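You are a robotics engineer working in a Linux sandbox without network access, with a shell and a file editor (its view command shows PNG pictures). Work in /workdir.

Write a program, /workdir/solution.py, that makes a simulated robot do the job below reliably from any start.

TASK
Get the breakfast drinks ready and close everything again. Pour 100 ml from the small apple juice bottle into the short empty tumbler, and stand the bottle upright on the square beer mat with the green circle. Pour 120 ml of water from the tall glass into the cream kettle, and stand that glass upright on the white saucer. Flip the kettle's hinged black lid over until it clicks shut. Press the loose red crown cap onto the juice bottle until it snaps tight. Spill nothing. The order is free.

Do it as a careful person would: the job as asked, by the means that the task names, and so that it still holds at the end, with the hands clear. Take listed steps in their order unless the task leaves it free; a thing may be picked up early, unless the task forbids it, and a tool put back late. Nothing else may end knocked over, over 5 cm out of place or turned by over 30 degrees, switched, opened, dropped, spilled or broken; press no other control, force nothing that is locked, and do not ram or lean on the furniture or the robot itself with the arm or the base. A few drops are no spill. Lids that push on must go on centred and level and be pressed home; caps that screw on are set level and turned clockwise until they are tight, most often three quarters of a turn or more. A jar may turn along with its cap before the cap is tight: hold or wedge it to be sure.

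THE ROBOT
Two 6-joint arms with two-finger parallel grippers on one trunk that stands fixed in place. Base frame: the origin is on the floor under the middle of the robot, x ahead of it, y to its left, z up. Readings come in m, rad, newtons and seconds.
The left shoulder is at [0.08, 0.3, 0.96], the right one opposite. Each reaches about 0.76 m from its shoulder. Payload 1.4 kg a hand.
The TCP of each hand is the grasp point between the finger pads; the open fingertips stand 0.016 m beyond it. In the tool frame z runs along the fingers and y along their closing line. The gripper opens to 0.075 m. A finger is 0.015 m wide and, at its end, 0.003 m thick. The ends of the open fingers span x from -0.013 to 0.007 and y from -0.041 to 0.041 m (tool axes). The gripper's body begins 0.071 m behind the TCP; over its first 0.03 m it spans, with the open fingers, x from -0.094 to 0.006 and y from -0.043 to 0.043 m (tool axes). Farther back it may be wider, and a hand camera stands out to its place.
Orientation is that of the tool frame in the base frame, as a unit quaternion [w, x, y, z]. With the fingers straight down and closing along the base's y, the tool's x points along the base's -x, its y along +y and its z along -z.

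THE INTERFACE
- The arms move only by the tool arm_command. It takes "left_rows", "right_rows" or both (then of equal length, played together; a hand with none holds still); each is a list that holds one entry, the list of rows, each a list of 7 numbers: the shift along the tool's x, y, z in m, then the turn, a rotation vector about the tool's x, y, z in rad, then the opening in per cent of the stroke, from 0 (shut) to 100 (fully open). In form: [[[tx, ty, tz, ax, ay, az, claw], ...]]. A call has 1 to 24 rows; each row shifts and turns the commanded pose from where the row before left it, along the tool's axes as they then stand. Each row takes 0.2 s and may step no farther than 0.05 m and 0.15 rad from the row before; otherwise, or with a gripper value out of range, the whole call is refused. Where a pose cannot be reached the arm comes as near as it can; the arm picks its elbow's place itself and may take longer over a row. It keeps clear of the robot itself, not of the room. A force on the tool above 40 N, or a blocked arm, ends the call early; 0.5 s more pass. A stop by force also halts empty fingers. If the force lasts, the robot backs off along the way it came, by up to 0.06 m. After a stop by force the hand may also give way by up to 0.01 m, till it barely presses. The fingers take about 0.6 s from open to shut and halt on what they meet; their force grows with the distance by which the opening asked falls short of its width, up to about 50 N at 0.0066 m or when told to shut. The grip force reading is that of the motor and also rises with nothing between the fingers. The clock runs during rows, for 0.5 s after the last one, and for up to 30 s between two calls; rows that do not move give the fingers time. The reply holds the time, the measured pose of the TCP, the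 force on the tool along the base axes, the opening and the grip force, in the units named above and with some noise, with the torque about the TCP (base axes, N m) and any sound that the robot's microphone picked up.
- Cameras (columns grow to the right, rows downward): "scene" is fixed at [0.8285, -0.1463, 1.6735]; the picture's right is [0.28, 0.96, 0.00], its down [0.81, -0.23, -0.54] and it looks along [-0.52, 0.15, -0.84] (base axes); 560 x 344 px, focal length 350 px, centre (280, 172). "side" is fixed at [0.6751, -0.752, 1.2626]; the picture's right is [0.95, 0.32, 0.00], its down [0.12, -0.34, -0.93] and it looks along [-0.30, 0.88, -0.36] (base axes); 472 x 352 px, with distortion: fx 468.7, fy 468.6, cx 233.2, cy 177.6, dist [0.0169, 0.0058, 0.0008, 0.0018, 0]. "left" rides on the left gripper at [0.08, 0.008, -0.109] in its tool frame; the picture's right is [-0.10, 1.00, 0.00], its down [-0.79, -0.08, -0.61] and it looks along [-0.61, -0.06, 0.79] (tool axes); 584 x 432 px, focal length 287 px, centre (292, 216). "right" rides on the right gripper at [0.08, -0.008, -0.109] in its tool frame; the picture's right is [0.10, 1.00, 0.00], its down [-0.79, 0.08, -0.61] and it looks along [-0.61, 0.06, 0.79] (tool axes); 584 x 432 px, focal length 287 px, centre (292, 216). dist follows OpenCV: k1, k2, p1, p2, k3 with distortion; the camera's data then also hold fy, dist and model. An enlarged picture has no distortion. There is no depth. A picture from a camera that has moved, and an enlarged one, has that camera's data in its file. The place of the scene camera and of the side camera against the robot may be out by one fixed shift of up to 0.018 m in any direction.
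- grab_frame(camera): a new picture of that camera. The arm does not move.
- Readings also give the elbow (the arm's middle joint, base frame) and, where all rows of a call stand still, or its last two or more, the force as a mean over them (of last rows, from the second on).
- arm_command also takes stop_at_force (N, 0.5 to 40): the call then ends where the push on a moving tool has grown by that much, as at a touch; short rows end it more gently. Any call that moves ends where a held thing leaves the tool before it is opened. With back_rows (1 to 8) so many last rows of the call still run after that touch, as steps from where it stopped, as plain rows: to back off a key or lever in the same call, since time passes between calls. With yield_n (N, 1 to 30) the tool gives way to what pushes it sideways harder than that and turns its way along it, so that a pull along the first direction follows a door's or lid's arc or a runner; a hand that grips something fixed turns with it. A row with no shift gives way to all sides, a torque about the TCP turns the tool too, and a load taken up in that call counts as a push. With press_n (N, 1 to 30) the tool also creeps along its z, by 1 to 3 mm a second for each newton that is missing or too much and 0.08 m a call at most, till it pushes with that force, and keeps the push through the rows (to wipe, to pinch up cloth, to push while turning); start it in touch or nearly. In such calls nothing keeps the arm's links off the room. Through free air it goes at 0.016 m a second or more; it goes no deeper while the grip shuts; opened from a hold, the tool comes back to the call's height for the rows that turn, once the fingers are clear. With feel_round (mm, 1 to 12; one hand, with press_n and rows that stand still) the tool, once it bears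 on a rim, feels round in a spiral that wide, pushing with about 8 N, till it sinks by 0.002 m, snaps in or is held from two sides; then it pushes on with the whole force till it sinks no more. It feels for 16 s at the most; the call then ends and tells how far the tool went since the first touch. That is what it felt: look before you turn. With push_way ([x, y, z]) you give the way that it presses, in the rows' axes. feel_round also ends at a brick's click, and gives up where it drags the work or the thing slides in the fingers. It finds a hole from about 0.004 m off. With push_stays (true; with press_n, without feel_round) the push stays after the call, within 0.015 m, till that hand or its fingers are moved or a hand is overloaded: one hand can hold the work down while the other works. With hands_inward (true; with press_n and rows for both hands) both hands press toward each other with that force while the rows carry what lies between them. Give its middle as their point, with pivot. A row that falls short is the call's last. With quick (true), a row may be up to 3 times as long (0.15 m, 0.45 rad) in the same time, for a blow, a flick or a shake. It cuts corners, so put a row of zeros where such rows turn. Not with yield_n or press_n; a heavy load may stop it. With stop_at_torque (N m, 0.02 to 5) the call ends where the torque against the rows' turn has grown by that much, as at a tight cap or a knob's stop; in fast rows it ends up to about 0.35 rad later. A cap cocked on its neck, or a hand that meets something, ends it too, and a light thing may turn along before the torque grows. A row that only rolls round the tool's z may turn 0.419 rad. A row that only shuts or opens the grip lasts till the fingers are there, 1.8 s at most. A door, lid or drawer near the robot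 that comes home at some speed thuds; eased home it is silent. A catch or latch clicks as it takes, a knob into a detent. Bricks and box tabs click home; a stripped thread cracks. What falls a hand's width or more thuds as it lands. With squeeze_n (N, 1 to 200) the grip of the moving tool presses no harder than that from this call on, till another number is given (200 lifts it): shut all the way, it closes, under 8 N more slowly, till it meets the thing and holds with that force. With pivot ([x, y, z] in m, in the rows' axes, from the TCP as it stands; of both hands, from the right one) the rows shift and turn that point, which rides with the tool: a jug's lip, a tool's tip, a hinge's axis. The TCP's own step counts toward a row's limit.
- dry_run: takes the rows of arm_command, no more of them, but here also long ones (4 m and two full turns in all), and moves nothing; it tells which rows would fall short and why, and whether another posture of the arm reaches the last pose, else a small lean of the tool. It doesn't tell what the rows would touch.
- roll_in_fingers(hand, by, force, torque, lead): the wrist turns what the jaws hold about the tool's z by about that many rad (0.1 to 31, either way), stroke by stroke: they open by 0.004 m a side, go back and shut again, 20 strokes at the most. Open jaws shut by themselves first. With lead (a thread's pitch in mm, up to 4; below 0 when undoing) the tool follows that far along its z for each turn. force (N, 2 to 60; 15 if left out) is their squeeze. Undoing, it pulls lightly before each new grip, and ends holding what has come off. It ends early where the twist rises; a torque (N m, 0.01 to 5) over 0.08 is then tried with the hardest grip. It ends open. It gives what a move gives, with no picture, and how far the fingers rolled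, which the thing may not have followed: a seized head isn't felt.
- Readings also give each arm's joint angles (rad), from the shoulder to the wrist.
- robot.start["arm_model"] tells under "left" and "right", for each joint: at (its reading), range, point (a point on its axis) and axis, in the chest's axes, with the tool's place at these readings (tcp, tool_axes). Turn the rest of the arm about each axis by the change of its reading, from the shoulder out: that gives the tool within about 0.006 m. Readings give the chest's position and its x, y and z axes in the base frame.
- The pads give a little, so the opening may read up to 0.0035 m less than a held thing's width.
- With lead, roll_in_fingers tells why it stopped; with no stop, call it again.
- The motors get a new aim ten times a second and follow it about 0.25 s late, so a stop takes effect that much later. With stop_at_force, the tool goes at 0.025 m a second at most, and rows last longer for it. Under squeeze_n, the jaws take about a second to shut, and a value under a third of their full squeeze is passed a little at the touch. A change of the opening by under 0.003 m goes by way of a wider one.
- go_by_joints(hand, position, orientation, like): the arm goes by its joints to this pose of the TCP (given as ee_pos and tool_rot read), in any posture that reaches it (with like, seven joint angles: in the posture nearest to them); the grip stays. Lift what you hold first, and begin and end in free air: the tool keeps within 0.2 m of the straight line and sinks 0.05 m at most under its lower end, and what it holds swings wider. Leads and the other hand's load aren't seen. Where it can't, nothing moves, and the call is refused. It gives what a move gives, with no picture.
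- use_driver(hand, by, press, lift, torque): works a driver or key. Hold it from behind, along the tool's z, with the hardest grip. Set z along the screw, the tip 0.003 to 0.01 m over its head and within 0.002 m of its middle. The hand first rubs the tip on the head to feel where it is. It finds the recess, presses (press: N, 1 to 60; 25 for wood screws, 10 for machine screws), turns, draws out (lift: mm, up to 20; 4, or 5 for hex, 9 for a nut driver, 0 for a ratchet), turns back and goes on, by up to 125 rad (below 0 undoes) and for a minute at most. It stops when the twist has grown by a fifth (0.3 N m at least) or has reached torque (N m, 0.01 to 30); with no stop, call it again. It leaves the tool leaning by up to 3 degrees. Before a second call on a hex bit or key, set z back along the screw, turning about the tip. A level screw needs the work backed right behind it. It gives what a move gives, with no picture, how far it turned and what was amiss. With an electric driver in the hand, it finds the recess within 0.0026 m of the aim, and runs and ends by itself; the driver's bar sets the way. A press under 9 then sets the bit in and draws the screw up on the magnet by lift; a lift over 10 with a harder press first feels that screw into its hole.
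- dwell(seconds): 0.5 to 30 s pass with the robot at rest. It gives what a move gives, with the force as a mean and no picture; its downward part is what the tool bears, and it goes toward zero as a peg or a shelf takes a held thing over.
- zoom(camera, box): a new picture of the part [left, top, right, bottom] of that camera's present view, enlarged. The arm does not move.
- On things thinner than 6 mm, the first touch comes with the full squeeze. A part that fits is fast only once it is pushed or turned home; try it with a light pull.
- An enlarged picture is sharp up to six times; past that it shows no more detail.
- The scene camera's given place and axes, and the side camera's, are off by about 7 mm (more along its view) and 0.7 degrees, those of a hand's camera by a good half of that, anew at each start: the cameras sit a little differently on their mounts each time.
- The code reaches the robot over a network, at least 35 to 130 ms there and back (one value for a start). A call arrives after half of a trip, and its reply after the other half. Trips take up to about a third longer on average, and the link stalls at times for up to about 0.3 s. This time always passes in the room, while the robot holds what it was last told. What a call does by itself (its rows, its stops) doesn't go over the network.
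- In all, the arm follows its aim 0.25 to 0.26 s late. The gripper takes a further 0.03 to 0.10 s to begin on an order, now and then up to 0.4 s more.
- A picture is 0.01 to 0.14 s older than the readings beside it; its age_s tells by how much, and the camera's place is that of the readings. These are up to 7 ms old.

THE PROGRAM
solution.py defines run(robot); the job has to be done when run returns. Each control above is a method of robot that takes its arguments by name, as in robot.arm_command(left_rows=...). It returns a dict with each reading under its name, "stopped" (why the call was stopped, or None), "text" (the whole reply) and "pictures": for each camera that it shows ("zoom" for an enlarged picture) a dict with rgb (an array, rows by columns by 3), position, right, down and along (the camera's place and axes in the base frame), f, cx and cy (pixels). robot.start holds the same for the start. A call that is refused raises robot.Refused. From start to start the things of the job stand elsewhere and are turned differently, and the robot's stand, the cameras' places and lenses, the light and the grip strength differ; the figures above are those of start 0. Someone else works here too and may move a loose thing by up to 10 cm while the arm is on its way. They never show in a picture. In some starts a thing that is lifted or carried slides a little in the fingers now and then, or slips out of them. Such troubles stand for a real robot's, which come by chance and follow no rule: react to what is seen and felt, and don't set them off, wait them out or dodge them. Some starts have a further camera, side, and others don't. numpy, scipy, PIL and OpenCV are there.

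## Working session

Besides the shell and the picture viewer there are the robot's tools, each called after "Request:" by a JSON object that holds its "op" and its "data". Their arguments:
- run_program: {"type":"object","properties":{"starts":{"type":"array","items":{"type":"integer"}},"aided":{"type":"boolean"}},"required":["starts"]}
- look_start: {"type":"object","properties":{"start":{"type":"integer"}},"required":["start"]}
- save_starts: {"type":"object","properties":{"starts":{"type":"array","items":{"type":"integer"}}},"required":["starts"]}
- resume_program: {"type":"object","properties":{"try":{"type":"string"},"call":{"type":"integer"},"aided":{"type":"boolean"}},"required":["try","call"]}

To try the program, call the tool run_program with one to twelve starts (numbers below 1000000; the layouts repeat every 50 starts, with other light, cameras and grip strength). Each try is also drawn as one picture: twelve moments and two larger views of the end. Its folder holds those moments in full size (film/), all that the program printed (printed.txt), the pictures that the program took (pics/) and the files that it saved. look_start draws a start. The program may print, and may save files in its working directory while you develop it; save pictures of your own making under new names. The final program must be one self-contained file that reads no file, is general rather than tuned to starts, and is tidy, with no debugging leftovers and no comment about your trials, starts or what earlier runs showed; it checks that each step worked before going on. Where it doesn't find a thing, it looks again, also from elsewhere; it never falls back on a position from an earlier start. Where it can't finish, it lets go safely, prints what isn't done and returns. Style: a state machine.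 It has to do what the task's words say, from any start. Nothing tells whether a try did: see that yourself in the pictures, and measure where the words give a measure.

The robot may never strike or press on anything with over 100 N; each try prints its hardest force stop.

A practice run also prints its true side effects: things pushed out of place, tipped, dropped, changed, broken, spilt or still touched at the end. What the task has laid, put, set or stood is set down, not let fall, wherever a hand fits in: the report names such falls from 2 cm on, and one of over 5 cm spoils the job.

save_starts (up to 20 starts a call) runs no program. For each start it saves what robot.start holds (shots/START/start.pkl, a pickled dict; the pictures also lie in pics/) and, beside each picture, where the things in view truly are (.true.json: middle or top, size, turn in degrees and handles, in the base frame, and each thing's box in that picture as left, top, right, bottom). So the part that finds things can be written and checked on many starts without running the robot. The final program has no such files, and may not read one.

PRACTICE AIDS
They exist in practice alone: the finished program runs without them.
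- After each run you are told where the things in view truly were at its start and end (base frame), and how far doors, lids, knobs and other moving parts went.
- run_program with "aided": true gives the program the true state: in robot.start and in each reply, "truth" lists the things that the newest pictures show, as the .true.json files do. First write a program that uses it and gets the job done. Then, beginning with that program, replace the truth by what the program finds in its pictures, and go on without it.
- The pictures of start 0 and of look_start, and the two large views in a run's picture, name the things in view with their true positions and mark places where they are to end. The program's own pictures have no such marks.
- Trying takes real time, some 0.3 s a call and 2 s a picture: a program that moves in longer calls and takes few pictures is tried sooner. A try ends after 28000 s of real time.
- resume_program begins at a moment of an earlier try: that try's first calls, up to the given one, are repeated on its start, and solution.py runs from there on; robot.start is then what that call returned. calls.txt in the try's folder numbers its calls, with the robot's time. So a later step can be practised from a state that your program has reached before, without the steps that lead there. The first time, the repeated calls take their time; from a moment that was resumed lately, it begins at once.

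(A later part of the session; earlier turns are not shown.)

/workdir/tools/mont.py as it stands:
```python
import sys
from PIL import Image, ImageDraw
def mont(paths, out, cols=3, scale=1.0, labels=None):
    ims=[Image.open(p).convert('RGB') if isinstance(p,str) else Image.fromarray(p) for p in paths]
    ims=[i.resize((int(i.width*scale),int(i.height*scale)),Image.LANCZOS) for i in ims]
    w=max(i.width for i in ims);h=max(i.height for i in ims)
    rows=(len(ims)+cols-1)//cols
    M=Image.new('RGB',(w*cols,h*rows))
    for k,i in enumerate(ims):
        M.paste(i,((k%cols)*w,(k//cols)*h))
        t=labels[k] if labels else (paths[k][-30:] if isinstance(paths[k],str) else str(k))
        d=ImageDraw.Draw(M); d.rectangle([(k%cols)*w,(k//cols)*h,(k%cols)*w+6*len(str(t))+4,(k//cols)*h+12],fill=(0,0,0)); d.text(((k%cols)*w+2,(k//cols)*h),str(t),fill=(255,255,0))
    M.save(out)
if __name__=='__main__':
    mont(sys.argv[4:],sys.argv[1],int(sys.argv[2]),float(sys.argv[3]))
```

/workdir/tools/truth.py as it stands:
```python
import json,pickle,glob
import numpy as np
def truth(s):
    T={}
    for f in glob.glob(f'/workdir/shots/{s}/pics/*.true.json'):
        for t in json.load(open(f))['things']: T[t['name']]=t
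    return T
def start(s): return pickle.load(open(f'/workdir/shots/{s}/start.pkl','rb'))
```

View /workdir/view/a.png

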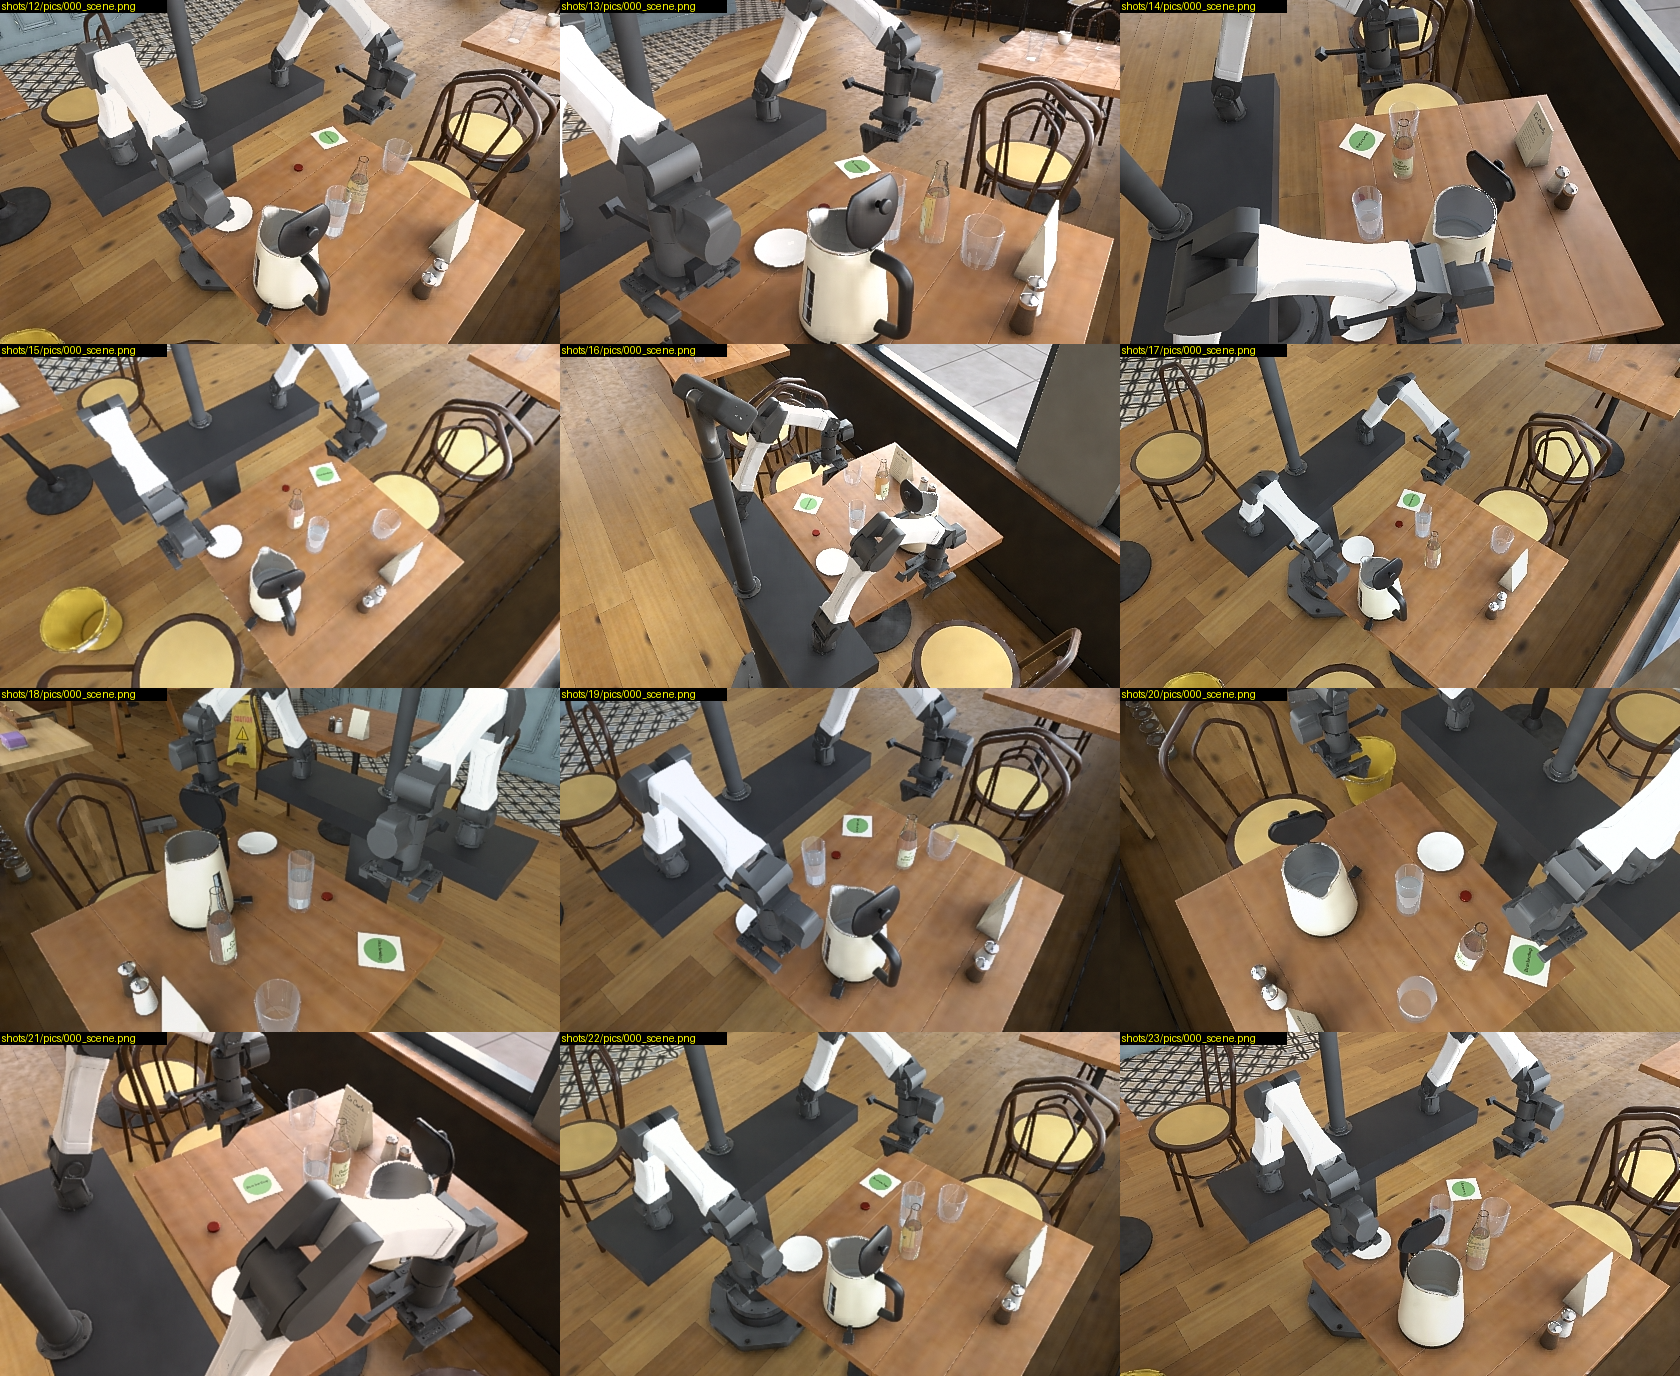

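```bash
cd /workdir; python3 tools/mont.py view/a.png 4 0.9 $(for i in 0 1 2 3 4 5 6 7 8 9 10 11 12 13 14 15; do echo shots/$i/pics/000_side.png; done)
cat > solution.py <<'E'
import numpy as np, pickle
def run(robot):
    st=robot.start
    print([m for m in dir(robot) if not m.startswith('_')])
    print(st.get('truth'))
    for cam in ('scene','side'):
        p=st['pictures'][cam]
        for t in st['truth']:
            if t['name'] in ('apple juice bottle','highball glass','whisky tumbler','kettle','crown cap'):
                d=np.array(t['centre'])-p['position']
                z=d@p['along']; u=p['cx']+p['f']*(d@p['right'])/z; v=p['cy']+p['f']*(d@p['down'])/z
                r=p['f']/z*{'kettle':0.2,'crown cap':0.05}.get(t['name'],0.125)
                try:
                    R=robot.zoom(camera=cam,box=[int(u-r),int(v-r),int(u+r),int(v+r)])
                    print(cam,t['name'],{k:(v if k!='rgb' else v.shape) for k,v in R['pictures']['zoom'].items()}, R['text'], R.keys())
                except robot.Refused as e: print('refused',e)
E
```

```text
(no output)
```

View /workdir/view/a.png

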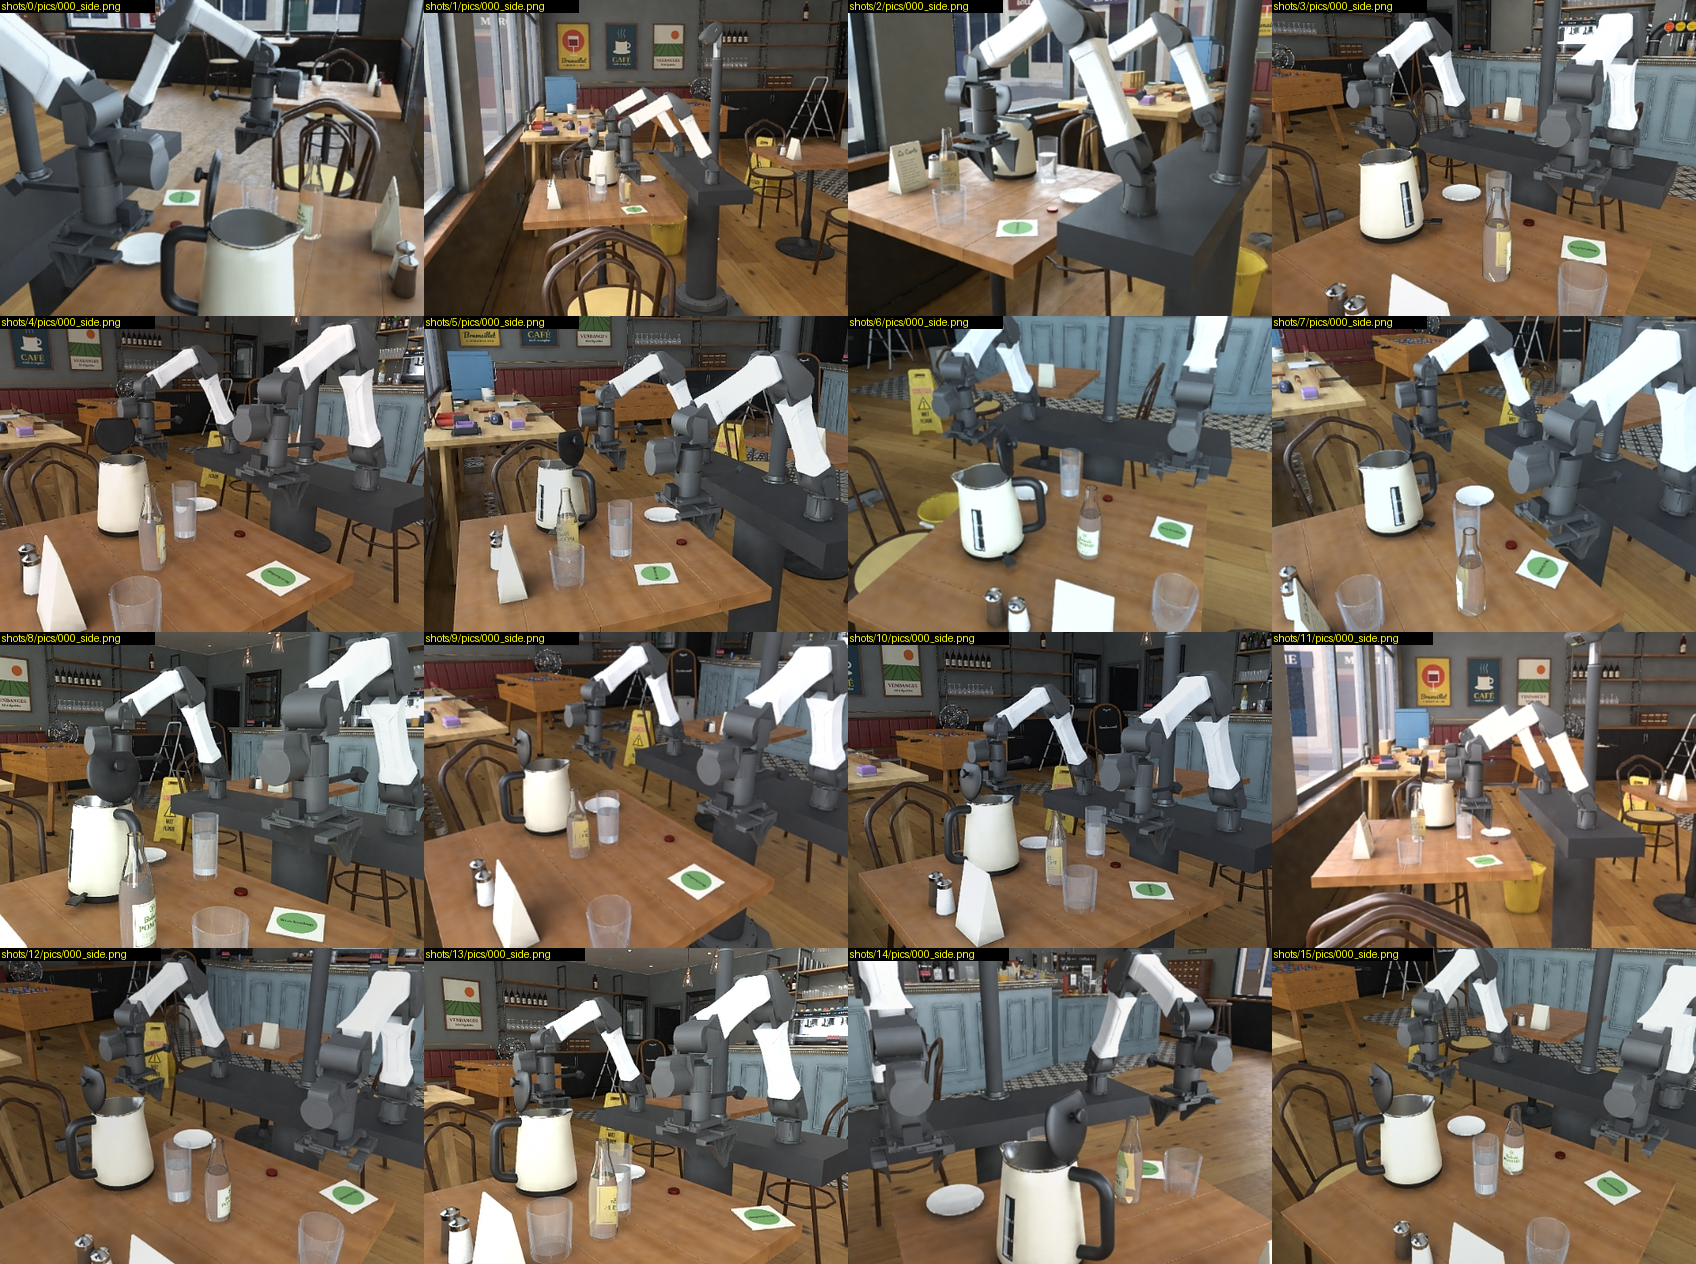

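Request:
{"op": "run_program", "data": {"starts": [0], "aided": true}}

```text
start 0: the program ran to its end; ended at 1 s after 10 calls; force stops 0; side effects: none; picture: runs/003_start0/film.png
truly, at the start (base frame, m): apple juice bottle middle [0.604, 0.117, 0.841], turned -54.0 degrees; whisky tumbler middle [0.471, 0.176, 0.79], turned 65.0 degrees; beer mat middle [0.256, 0.205, 0.747], turned -73.0 degrees; highball glass middle [0.52, -0.016, 0.821], turned -1.0 degrees; kettle middle [0.508, -0.222, 0.844], turned -166.0 degrees; left saucer middle [0.282, -0.064, 0.753], turned 93.0 degrees; kettle lid middle [0.488, -0.227, 1.002], turned to 81.8 degrees (shut 0.0, open 82.0); kettle switch middle [0.462, -0.134, 0.768], turned to 0.0 degrees (shut 0.0, open 14.0); crown cap middle [0.3, 0.06, 0.75], turned 90.0 degrees; table menu middle [0.77, 0.14, 0.816], turned -90.0 degrees
truly, at the end (base frame, m): apple juice bottle middle [0.604, 0.117, 0.841], turned -54.0 degrees; whisky tumbler middle [0.471, 0.176, 0.79], turned 65.0 degrees; beer mat middle [0.256, 0.205, 0.747], turned -73.0 degrees; highball glass middle [0.52, -0.016, 0.821], turned -1.0 degrees; kettle middle [0.508, -0.222, 0.844], turned -166.0 degrees; left saucer middle [0.282, -0.064, 0.753], turned 93.0 degrees; kettle lid middle [0.488, -0.227, 1.002], turned to 81.8 degrees (shut 0.0, open 82.0); kettle switch middle [0.462, -0.134, 0.768], turned to 0.0 degrees (shut 0.0, open 14.0); crown cap middle [0.3, 0.06, 0.75], turned 90.0 degrees; table menu middle [0.77, 0.14, 0.816], turned -90.0 degrees
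truly, parts that move: kettle lid turns from 0 (shut) to 82 (open) degrees: 81.8 at the start, 81.8 to 81.8 on the way, 81.8 at the end; kettle switch turns from 0 (shut) to 14 (open) degrees: 0 at the start, 0 to 0 on the way, 0 at the end
array([0.2794, 0.9602, 0.    ]), 'down': array([ 0.8073, -0.2349, -0.5415]), 'along': array([-0.5199,  0.1513, -0.8407]), 'f': 734.7, 'cx': 420.5, 'cy': -6.3, 'age_s': 0.084, 'rgb': (344, 560, 3)} 2.10 times; it has an f, cx and cy of its own dict_keys(['stopped', 'text', '2.10 times; it has an f, cx and cy of its own', 'truth', 'pictures'])
scene crown cap {'position': array([ 0.8285, -0.1463,  1.6735]), 'right': array([0.2794, 0.9602, 0.    ]), 'down': array([ 0.8073, -0.2349, -0.5415]), 'along': array([-0.5199,  0.1513, -0.8407]), 'f': 3651.0, 'cx': 113.2, 'cy': 93.8, 'age_s': 0.061, 'rgb': (344, 560, 3)} 10.43 times; it has an f, cx and cy of its own dict_keys(['stopped', 'text', '10.43 times; it has an f, cx and cy of its own', 'truth', 'pictures'])
side apple juice bottle {'position': array([ 0.6751, -0.752 ,  1.2626]), 'right': array([0.9462, 0.3235, 0.    ]), 'down': array([ 0.1159, -0.3389, -0.9337]), 'along': array([-0.302 ,  0.8835, -0.3581]), 'f': 1317.9, 'cx': -61.8, 'cy': 49.3, 'age_s': 0.081, 'rgb': (351, 472, 3)} 2.81 times; it has an f, cx and cy of its own dict_keys(['stopped', 'text', '2.81 times; it has an f, cx and cy of its own', 'truth', 'pictures'])
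side whisky tumbler {'position': array([ 0.6751, -0.752 ,  1.2626]), 'right': array([0.9462, 0.3235, 0.    ]), 'down': array([ 0.1159, -0.3389, -0.9337]), 'along': array([-0.302 ,  0.8835, -0.3581]), 'f': 1470.0, 'cx': 87.9, 'cy': 33.1, 'age_s': 0.115, 'rgb': (351, 472, 3)} 3.14 times; it has an f, cx and cy of its own dict_keys(['stopped', 'text', '3.14 times; it has an f, cx and cy of its own', 'truth', 'pictures'])
side highball glass {'position': array([ 0.6751, -0.752 ,  1.2626]), 'right': array([0.9462, 0.3235, 0.    ]), 'down': array([ 0.1159, -0.3389, -0.9337]), 'along': array([-0.302 ,  0.8835, -0.3581]), 'f': 1202.2, 'cx': 109.9, 'cy': -26.6, 'age_s': 0.082, 'rgb': (351, 472, 3)} 2.56 times; it has an f, cx and cy of its own dict_keys(['stopped', 'text', '2.56 times; it has an f, cx and cy of its own', 'truth', 'pictures'])
refused 452 is not a number from 0 to 352
side crown cap {'position': array([ 0.6751, -0.752 ,  1.2626]), 'right': array([0.9462, 0.3235, 0.    ]), 'down': array([ 0.1159, -0.3389, -0.9337]), 'along': array([-0.302 ,  0.8835, -0.3581]), 'f': 3583.3, 'cx': 566.4, 'cy': -385.4, 'age_s': 0.073, 'rgb': (351, 472, 3)} 7.65 times; it has an f, cx and cy of its own dict_keys(['stopped', 'text', '7.65 times; it has an f, cx and cy of its own', 'truth', 'pictures'])
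```

```bash
cd /workdir; ls -R runs | head -60; cat runs/003_start0/calls.txt; head -c 2500 runs/003_start0/printed.txt; python3 tools/mont.py view/a.png 3 1 runs/003_start0/pics/*zoom*.png
```

```text
runs:
003_start0

runs/003_start0:
calls.txt
film
film.png
pics
printed.txt
solution.py

runs/003_start0/film:
00_0s.png
01_0s.png
02_0s.png
03_0s.png
04_0s.png
05_0s.png
06_1s.png
07_1s.png
08_1s.png
09_1s.png
10_1s.png
11_1s.png

runs/003_start0/pics:
000_left.json
000_left.png
000_right.json
000_right.png
000_scene.json
000_scene.png
000_side.json
000_side.png
001_zoom.json
001_zoom.png
002_zoom.json
002_zoom.png
003_zoom.json
003_zoom.png
004_zoom.json
004_zoom.png
005_zoom.json
005_zoom.png
006_zoom.json
006_zoom.png
007_zoom.json
007_zoom.png
008_zoom.json
008_zoom.png
009_zoom.json
009_zoom.png
1 0.1 s zoom
2 0.2 s zoom
3 0.3 s zoom
4 0.5 s zoom
5 0.6 s zoom
6 0.7 s zoom
7 0.8 s zoom
8 0.9 s zoom
9 1.1 s zoom
['Refused', 'start']
[{'name': 'apple juice bottle', 'centre': [0.604, 0.117, 0.841], 'size': [0.056, 0.056, 0.19], 'yaw': -54.0, 'tilt': 0, 'foot_top_z': [0.746, 0.936]}, {'name': 'whisky tumbler', 'centre': [0.471, 0.176, 0.79], 'size': [0.078, 0.079, 0.088], 'yaw': 65.0, 'tilt': 0, 'foot_top_z': [0.746, 0.834]}, {'name': 'beer mat', 'centre': [0.256, 0.205, 0.747], 'size': [0.095, 0.095, 0.003], 'yaw': -73.0, 'tilt': 0, 'foot_top_z': [0.746, 0.749]}, {'name': 'highball glass', 'centre': [0.52, -0.016, 0.821], 'size': [0.06, 0.061, 0.15], 'yaw': -1.0, 'tilt': 0, 'foot_top_z': [0.746, 0.896]}, {'name': 'kettle', 'centre': [0.508, -0.222, 0.844], 'size': [0.219, 0.156, 0.196], 'yaw': -166.0, 'tilt': 0, 'foot_top_z': [0.746, 0.942], 'handles': [[0.418, -0.244, 0.859]]}, {'name': 'left saucer', 'centre': [0.282, -0.064, 0.753], 'size': [0.12, 0.12, 0.014], 'yaw':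 93.0, 'tilt': 0, 'foot_top_z': [0.746, 0.76]}, {'name': 'kettle lid', 'centre': [0.488, -0.227, 1.002], 'handles': [[0.467, -0.232, 1.022]], 'moves': 'turns', 'axis': [0.24, -0.97, 0.0], 'pivot': [0.479, -0.229, 0.945], 'now': 81.8, 'shut_open': [0.0, 82.0]}, {'name': 'kettle switch', 'centre': [0.462, -0.134, 0.768], 'handles': [[0.458, -0.13, 0.772]], 'moves': 'turns', 'axis': [-0.72, -0.69, 0.0], 'pivot': [0.489, -0.162, 0.768], 'now': 0.0, 'shut_open': [0.0, 14.0]}, {'name': 'crown cap', 'centre': [0.3, 0.06, 0.75], 'size': [0.03, 0.029, 0.008], 'yaw': 90.0, 'tilt': 0, 'foot_top_z': [0.746, 0.754]}, {'name': 'table menu', 'centre': [0.77, 0.14, 0.816], 'size': [0.1, 0.06, 0.14], 'yaw': -90.0, 'tilt': 0, 'foot_top_z': [0.746, 0.886]}]
scene apple juice bottle {'position': array([ 0.8285, -0.1463,  1.6735]), 'right': array([0.2794, 0.9602, 0.    ]), 'down': array([ 0.8073, -0.2349, -0.5415]), 'along': array([-0.5199,  0.1513, -0.8407]), 'f': 1169.7, 'cx': 22.8, 'cy': -110.2, 'age_s': 0.086, 'rgb': (344, 560, 3)} 3.34 times; it has an f, cx and cy of its own dict_keys(['stopped', 'text', '3.34 times; it has an f, cx and cy of its own', 'truth', 'pictures'])
scene whisky tumbler {'position': array([ 0.8285, -0.1463,  1.6735]), 'right': array([0.2794, 0.9602, 0.    ]), 'down': array([ 0.8073, -0.2349, -0.5415]), 'along': array([-0.5199,  0.1513, -0.8407]), 'f': 1353.7, 'cx': -8.0, 'cy': 15.5, 'age_s': 0.073, 'rgb': (344, 560, 3)} 3.87 times; it has an f, cx and cy of its own dict_keys(['stopped', 'text', '3.87 times; it has an f, cx and cy of its own', 'truth', 'pictures'])
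scene highball glass {'pos
```

View /workdir/view/a.png

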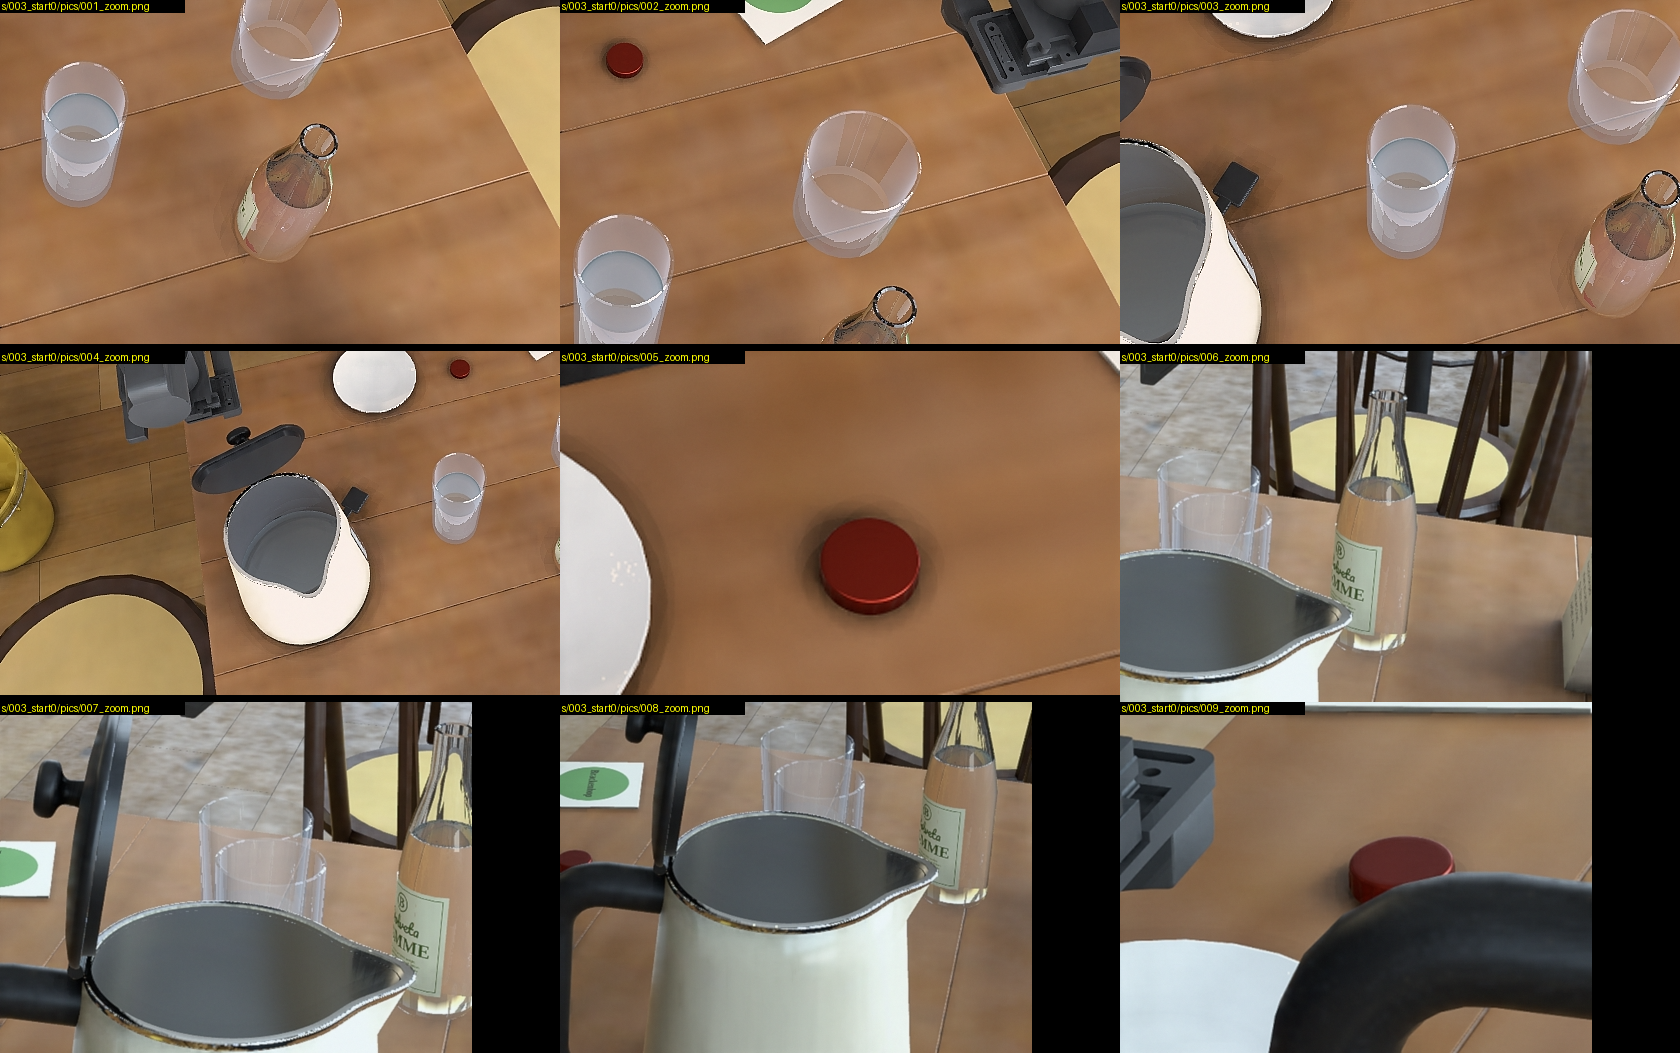

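```bash
cd /workdir; mkdir -p src; cat > src/kin.py <<'E'
import numpy as np
from scipy.spatial.transform import Rotation as Rot
UP=np.array([0,0,1.0])
def unit(v):
    v=np.asarray(v,float); return v/np.linalg.norm(v)
def rot(v): return Rot.from_rotvec(v).as_matrix()
def rotvec(R): return Rot.from_matrix(R).as_rotvec()
def quat_to_R(q): return Rot.from_quat([q[1],q[2],q[3],q[0]]).as_matrix()
def R_to_quat(R):
    x,y,z,w=Rot.from_matrix(R).as_quat(); return [w,x,y,z]
def tool_axes(yaw,pitch,roll=0.0):
    """fingers point along yaw, pitch below the horizon"""
    z=np.array([np.cos(yaw)*np.cos(pitch),np.sin(yaw)*np.cos(pitch),-np.sin(pitch)])
    y=np.array([-np.sin(yaw),np.cos(yaw),0])
    return np.column_stack([np.cross(y,z),y,z])@rot([0,0,roll])
def fk_model(m,q,chest=np.array([0,0,0.96])):
    R=np.eye(3);p=np.zeros(3)
    for i in range(7):
        a=np.array(m['axis'][i]); 
        if not a.any(): continue
        Ri=rot(unit(a)*(q[i]-m['at'][i])); pt=np.array(m['point'][i])
        p=p+R@(pt-Ri@pt); R=R@Ri
    return p+R@np.array(m['tcp'])+chest, R@np.array(m['tool_axes']).T
E
python3 - <<'E'
import sys; sys.path[:0]=['tools','src']
from truth import *; from kin import *
np.set_printoptions(precision=4,suppress=True)
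for s in (0,1,2,3):
  d=start(s)
  for h in ('left','right'):
    m=d['arm_model'][h]
    q0=np.array([0,0,0,np.pi/2,0,np.pi/2,0])
    R=np.eye(3);p=np.zeros(3);pts=[];ax=[]
    for i in range(7):
        a=np.array(m['axis'][i]); 
        if not a.any(): continue
        pt=np.array(m['point'][i]); pts.append(p+R@pt); ax.append(R@a)
        Ri=rot(unit(a)*(q0[i]-m['at'][i]))
        p=p+R@(pt-Ri@pt); R=R@Ri
    print(h,np.array(pts).ravel()); 
    if s==0: print(np.array(ax))
    P,RR=fk_model(m,q0); print(P,RR.ravel())
    print('   read',d[h+'_ee_pos'],fk_model(m,d[h+'_joint angles'])[0], rotvec(quat_to_R(d[h+'_tool_rot']).T@fk_model(m,d[h+'_joint angles'])[1]))
E
```

```text
left [ 0.06    0.3    -0.0409  0.08    0.3     0.      0.08    0.3     0.2639
  0.325   0.3     0.324   0.399   0.3     0.3636  0.4343  0.3     0.3241]
[[ 0.      0.     -1.    ]
 [-0.      1.      0.    ]
 [-0.      1.     -0.    ]
 [-0.      1.     -0.    ]
 [-0.0001 -0.      1.    ]
 [-1.0001  0.     -0.0001]]
[0.5653 0.3    1.24  ] [-0.     -0.      1.0001  0.      1.     -0.     -1.      0.0001  0.0001]
   read [0.3991, 0.3002, 0.8854] [0.3985 0.3003 0.8851] [ 0.0008  0.0014 -0.001 ]
right [ 0.06   -0.3    -0.0409  0.08   -0.3    -0.      0.08   -0.3     0.264
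  0.325  -0.2999  0.324   0.399  -0.3     0.3635  0.4343 -0.3     0.324 ]
[[ 0.      0.      1.    ]
 [-0.      1.      0.    ]
 [-0.      1.     -0.    ]
 [-0.      1.      0.    ]
 [ 0.0002  0.     -1.    ]
 [ 1.      0.      0.0002]]
[ 0.5653 -0.2999  1.24  ] [ 0.0002 -0.      1.     -0.0001  1.      0.     -1.     -0.      0.0002]
   read [0.3064, -0.3005, 0.8845] [ 0.3065 -0.3002  0.8847] [ 0.0002 -0.0008 -0.0001]
left [ 0.06    0.3    -0.0409  0.08    0.3     0.      0.08    0.3     0.264
  0.325   0.3     0.324   0.399   0.3     0.3635  0.4343  0.3     0.324 ]
[0.5654 0.2999 1.2399] [ 0.      0.      1.      0.      1.     -0.     -1.      0.0001 -0.    ]
   read [0.3986, 0.2975, 0.8848] [0.3992 0.2973 0.8853] [-0.0012 -0.0036  0.0001]
right [ 0.06   -0.3    -0.0409  0.08   -0.3     0.      0.08   -0.3     0.264
  0.325  -0.3     0.324   0.399  -0.3     0.3635  0.4343 -0.3001  0.324 ]
[ 0.5653 -0.3     1.24  ] [ 0.0001 -0.      1.      0.      1.      0.     -1.      0.      0.0002]
   read [0.3972, -0.2988, 0.8828] [ 0.397  -0.299   0.8826] [0.0012 0.0013 0.001 ]
left [ 0.06    0.3    -0.0409  0.08    0.2999  0.      0.08    0.3     0.264
  0.325   0.3     0.324   0.3989  0.3     0.3635  0.4343  0.3     0.324 ]
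[0.5653 0.3    1.24  ] [ 0.     -0.      1.      0.0001  1.      0.     -1.      0.0001  0.    ]
   read [0.3969, 0.3015, 0.8855] [0.3963 0.3016 0.8855] [-0.0002  0.0004  0.    ]
right [ 0.06   -0.3    -0.0409  0.08   -0.3     0.      0.0799 -0.3     0.264
  0.3249 -0.3     0.324   0.3989 -0.3     0.3635  0.4342 -0.3     0.3241]
[ 0.5653 -0.3001  1.24  ] [ 0.  0.  1. -0.  1. -0. -1. -0.  0.]
   read [0.3974, -0.3009, 0.8843] [ 0.3969 -0.3008  0.8839] [-0.0007  0.0023  0.0019]
left [ 0.06    0.3    -0.0409  0.08    0.3     0.      0.08    0.2999  0.264
  0.325   0.2999  0.324   0.399   0.3001  0.3636  0.4343  0.3     0.3241]
[0.5652 0.3001 1.24  ] [ 0.0001 -0.0002  1.      0.      1.      0.0001 -1.      0.      0.0001]
   read [0.3975, 0.2996, 0.8851] [0.3974 0.2998 0.885 ] [-0.0013  0.0013 -0.0001]
right [ 0.06   -0.3    -0.0409  0.08   -0.3     0.      0.08   -0.3     0.264
  0.325  -0.2999  0.3239  0.3991 -0.3     0.3634  0.4343 -0.3     0.3239]
[ 0.5653 -0.3     1.2399] [-0.0002  0.      1.      0.0001  1.     -0.     -1.      0.0001 -0.0002]
   read [0.3959, -0.3004, 0.8842] [ 0.3956 -0.3004  0.8841] [ 0.0012 -0.0004  0.0001]
```

```bash
cd /workdir; cat >> src/kin.py <<'E'
SIDE={'left':1.0,'right':-1.0}
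QLO=np.array([-2.58,-1.536,0,0.035,-1.536,0.035,-2.06]); QHI=np.array([3.02,2.06,0,3.05,1.536,3.107,2.06])
L1=0.264; L2=np.hypot(0.245,0.06); A2=np.arctan2(0.06,0.245); L3=0.074
def ik(hand,p,R):
    s=SIDE[hand]
    W=p+R@np.array([-0.044,0,-0.1663])-np.array([0.06,0.3*s,0.96])
    yaw=np.arctan2(W[1],W[0])
    Rl=rot([0,0,-yaw])@R
    z=Rl[:,2]
    side=np.arcsin(np.clip(z[1],-1,1))
    pitch=np.arctan2(z[0],z[2])%(2*np.pi)
    if pitch>1.5*np.pi: pitch-=2*np.pi
    r=np.hypot(W[0],W[1])-0.02-L3*np.sin(pitch); h=W[2]-L3*np.cos(pitch)
    d=np.hypot(r,h)
    c=(d*d-L1*L1-L2*L2)/(2*L1*L2)
    if abs(c)>1: return None
    e=np.arccos(c)
    q1=np.arctan2(r,h)-np.arctan2(L2*np.sin(e),L1+L2*np.cos(e))
    q3=e+A2
    q4=pitch-q1-q3
    R0=rot([0,pitch,0])@rot([-side,0,0])
    Rr=R0.T@Rl
    roll=np.arctan2(Rr[1,0],Rr[0,0])
    return np.array([-s*yaw,q1,0,q3,q4,np.pi/2+s*side,-s*roll])
E
python3 - <<'E'
import sys; sys.path[:0]=['tools','src']
from truth import *; from kin import *
np.set_printoptions(precision=4,suppress=True)
d=start(0)
rng=np.random.default_rng(0)
for h in ('left','right'):
  for k in range(3):
    q=np.array([0,.3,0,1.6,0,1.57,0])+rng.uniform(-.7,.7,7)*[1,1,0,1,1,1,1]
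    P,R=fk_model(d['arm_model'][h],q)
    print(q,ik(h,P,R)-q)
E
cat > src/exp1.py <<'E'
import pickle,time
LOG=[]
class Rec:
    def __init__(s,robot): s.r=robot; s.start=robot.start; s.Refused=robot.Refused; s.n=0; s.log('start',{},robot.start,0)
    def log(s,name,kw,rep,dt):
        e={k:v for k,v in rep.items() if k!='pictures'}
        e['pictures']={c:{k:v for k,v in p.items() if k!='rgb'} for c,p in rep.get('pictures',{}).items()}
        LOG.append((name,kw,e,dt)); pickle.dump(LOG,open('log.pkl','wb'))
    def __getattr__(s,name):
        def f(**kw):
            t=time.time(); rep=getattr(s.r,name)(**kw); s.log(name,kw,rep,time.time()-t); return rep
        return f
def rows_between(p0,R0,p1,R1,claw,step=0.03,turn=0.1,hold=0):
    w=rotvec(R0.T@R1); n=max(1,int(np.ceil(max(np.linalg.norm(p1-p0)/step,np.linalg.norm(w)/turn))))
    rows=[];R=R0
    for i in range(n):
        rows.append([*(R.T@(p1-p0)/n),*(w/n),claw]); R=R@rot(w/n)
    rows+=[[0,0,0,0,0,0,claw]]*hold
    return [[float(x) for x in r] for r in rows]
def run(robot):
    np.set_printoptions(precision=4,suppress=True)
    robot=Rec(robot); st=robot.start
    cmd={h:(np.array(st[h+'_ee_pos']),quat_to_R(st[h+'_tool_rot'])) for h in SIDE}
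    def go(h,p,R,claw=100):
        p=np.array(p,float)
        rows=rows_between(*cmd[h],p,R,claw)
        rep=robot.arm_command(**{h+'_rows':[rows]}); cmd[h]=(p,R)
        print(h,'n',len(rows),'t',rep['time'],'err',np.array(rep[h+'_ee_pos'])-p,np.degrees(rotvec(quat_to_R(rep[h+'_tool_rot'])@R.T)),rep[h+'_contact_force'],list(rep['pictures']),rep['stopped'],LOG[-1][3])
        return rep
    rep=go('left',[0.35,0.3,1.05],tool_axes(0,1.2)); print(rep['text'])
    go('left',[0.35,0.3,1.05],tool_axes(0,1.2))
    go('left',[0.35,0.3,1.05],tool_axes(0,1.2))
    go('right',[0.25,-0.45,1.05],tool_axes(-0.3,1.2))
    go('left',[0.35,0.25,1.1],tool_axes(-0.5,0.8))
    go('left',[0.35,0.25,1.1],tool_axes(-0.5,0.4))
    go('left',[0.40,0.35,1.0],tool_axes(-0.9,0.4))
    go('left',[0.40,0.35,1.0],tool_axes(-0.9,0.4,1.0))
    rep=robot.grab_frame(camera='left'); print(rep['text'],LOG[-1][3])
    rep=robot.dwell(seconds=1); print(rep['text'],LOG[-1][3])
    rep=robot.dry_run(left_rows=[[[0,0,0.6,0,0,0,100]]]); print(rep['text'],LOG[-1][3])
    p=np.array([0.45,0.3,1.1]);R=tool_axes(0,0.5)
    rep=robot.go_by_joints(hand='left',position=list(p),orientation=R_to_quat(R)); print(rep['text'],LOG[-1][3])
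    cmd['left']=(p,R)
    go('left',p,R)
E
cat src/kin.py src/exp1.py > solution.py
```

```text
[ 0.1917 -0.0223  0.      0.9231  0.4386  2.1479  0.1493] [ 0.0002 -0.0001  0.      0.0002 -0.0001  0.0002 -0.0001]
[ 0.3213  0.3611  0.      2.0422 -0.6962  2.0704 -0.653 ] [ 0.      0.0001  0.      0.     -0.0002  0.     -0.    ]
[ 0.3215 -0.1541  0.      1.658  -0.2804  1.4618 -0.6604] [-0.0001 -0.      0.      0.0001 -0.0001 -0.0001  0.    ]
[-0.526   0.5389  0.      1.7615 -0.1629  2.2661  0.6732] [ 0.0002  0.      0.     -0.     -0.0001  0.0001  0.0001]
[ 0.2598  0.5106  0.      1.4445 -0.5109  1.8801  0.0355] [ 0.0001  0.      0.      0.0002 -0.0004  0.0001 -0.0001]
[-0.2657  0.2802  0.      2.2077 -0.1991  1.6701 -0.2494] [ 0.0001 -0.0002  0.      0.0003 -0.0003  0.0001  0.    ]
```

Request:
{"op": "run_program", "data": {"starts": [0], "aided": true}}

```text
start 0: the program ran to its end; ended at 18 s after 13 calls; force stops 0; side effects: none; picture: runs/004_start0/film.png
truly, at the start (base frame, m): apple juice bottle middle [0.604, 0.117, 0.841], turned -54.0 degrees; whisky tumbler middle [0.471, 0.176, 0.79], turned 65.0 degrees; beer mat middle [0.256, 0.205, 0.747], turned -73.0 degrees; highball glass middle [0.52, -0.016, 0.821], turned -1.0 degrees; kettle middle [0.508, -0.222, 0.844], turned -166.0 degrees; left saucer middle [0.282, -0.064, 0.753], turned 93.0 degrees; kettle lid middle [0.488, -0.227, 1.002], turned to 81.8 degrees (shut 0.0, open 82.0); kettle switch middle [0.462, -0.134, 0.768], turned to 0.0 degrees (shut 0.0, open 14.0); crown cap middle [0.3, 0.06, 0.75], turned 90.0 degrees; table menu middle [0.77, 0.14, 0.816], turned -90.0 degrees
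truly, at the end (base frame, m): apple juice bottle middle [0.604, 0.117, 0.841], turned -54.0 degrees; whisky tumbler middle [0.471, 0.176, 0.79], turned 65.0 degrees; beer mat middle [0.256, 0.205, 0.747], turned -73.0 degrees; highball glass middle [0.52, -0.016, 0.821], turned -1.0 degrees; kettle middle [0.508, -0.222, 0.844], turned -166.0 degrees; left saucer middle [0.282, -0.064, 0.753], turned 93.0 degrees; kettle lid middle [0.488, -0.227, 1.002], turned to 81.8 degrees (shut 0.0, open 82.0); crown cap middle [0.3, 0.06, 0.75], turned 90.0 degrees
truly, parts that move: kettle lid turns from 0 (shut) to 82 (open) degrees: 81.8 at the start, 81.8 to 81.8 on the way, 81.8 at the end; kettle switch turns from 0 (shut) to 14 (open) degrees: 0 at the start, 0 to 0 on the way, 0 at the end
, -1.7] [] None 0.7719902992248535
right n 8 t 5.7 err [ 0.0002 -0.0007  0.    ] [-0.0451  0.4968 -0.2774] [-0.8, 3.4, -4.8] [] None 2.240854024887085
left n 7 t 7.7 err [0.0001 0.0018 0.0001] [0.1223 0.266  0.1779] [1.5, 0.1, 3.7] [] None 2.082371711730957
left n 5 t 9.3 err [-0.0003  0.0011  0.0003] [ 0.0985  0.2997 -0.095 ] [3.1, -0.8, 4.2] [] None 1.5926272869110107
left n 6 t 11.1 err [-0.0002 -0.0026 -0.0007] [ 0.3758 -0.0918 -0.0729] [-2.5, -5.5, -2.2] [] None 1.6989569664001465
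left n 10 t 13.5 err [ 0.0015 -0.0011 -0.0009] [-7.0237  8.9579  4.8047] [1.7, 2.3, -0.6] [] None 2.4863600730895996
taken 1.385866641998291
time: 15.2
left_ee_pos: [0.4015, 0.3489, 0.999]
left_tool_rot: [0.551, 0.622, 0.556, -0.032]
left_contact_force: [2.0, 2.2, 1.2]
left_mean force: [2.51, 2.47, 0.81]
left_wrist_torque: [-0.04, 0.07, 0.02]
left_width: 0.0749
left_finger_force: 0.1
left_joint angles: [-0.548, -0.063, 0.0, 2.114, 0.808, 0.419, -2.047]
left_elbow: [0.062, 0.3039, 1.2254]
right_ee_pos: [0.2504, -0.4509, 1.0504]
right_tool_rot: [0.179, 0.149, 0.972, -0.029]
right_contact_force: [-0.5, 1.8, -2.9]
right_mean force: [-0.72, 1.6, -2.3]
right_wrist_torque: [-0.04, -0.04, -0.03]
right_width: 0.075
right_finger_force: 0.2
right_joint angles: [-0.696, -0.229, 0.0, 1.742, 1.288, 1.438, -0.37]
right_elbow: [0.0292, -0.2752, 1.2172]
chest position: [0.0003, 0.0, 0.9601]
chest axes: [[1.0, 0.0, 0.0], [0.0, 1.0, 0.0], [0.0, 0.0, 1.0]] 1.6336135864257812
left hand would fall short: row 1 (row 1: the arm is stretched; short by 0.051 m and 0.0 rad; no clear posture reaches the last pose from here) 0.26863908767700195
time: 16.9
left_ee_pos: [0.4492, 0.3011, 1.0928]
left_tool_rot: [0.501, 0.001, 0.866, -0.001]
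left_contact_force: [-2.4, 0.2, -5.1]
left_wrist_torque: [0.04, -0.06, -0.03]
left_width: 0.0749
left_finger_force: 0.1
left_joint angles: [-0.005, -0.257, 0.0, 1.927, 0.422, 1.566, -0.003]
left_elbow: [0.016, 0.2995, 1.2132]
right_ee_pos: [0.2504, -0.451, 1.0505]
right_tool_rot: [0.179, 0.149, 0.972, -0.029]
right_contact_force: [-0.5, 1.1, -2.2]
right_wrist_torque: [-0.03, 0.01, -0.02]
right_width: 0.075
right_finger_force: 0.0
right_joint angles: [-0.696, -0.229, 0.0, 1.742, 1.288, 1.438, -0.37]
right_elbow: [0.0292, -0.2752, 1.2172]
chest position: [0.0003, 0.0, 0.9601]
chest axes: [[1.0, 0.0, 0.0], [0.0, 1.0, 0.0], [0.0, 0.0, 1.0]] 2.0050923824310303
left n 1 t 17.7 err [-0.0008  0.0005 -0.007 ] [ 0.0184  1.0949 -0.2555] [-0.7, 0.2, -2.2] [] None 1.2291467189788818
```

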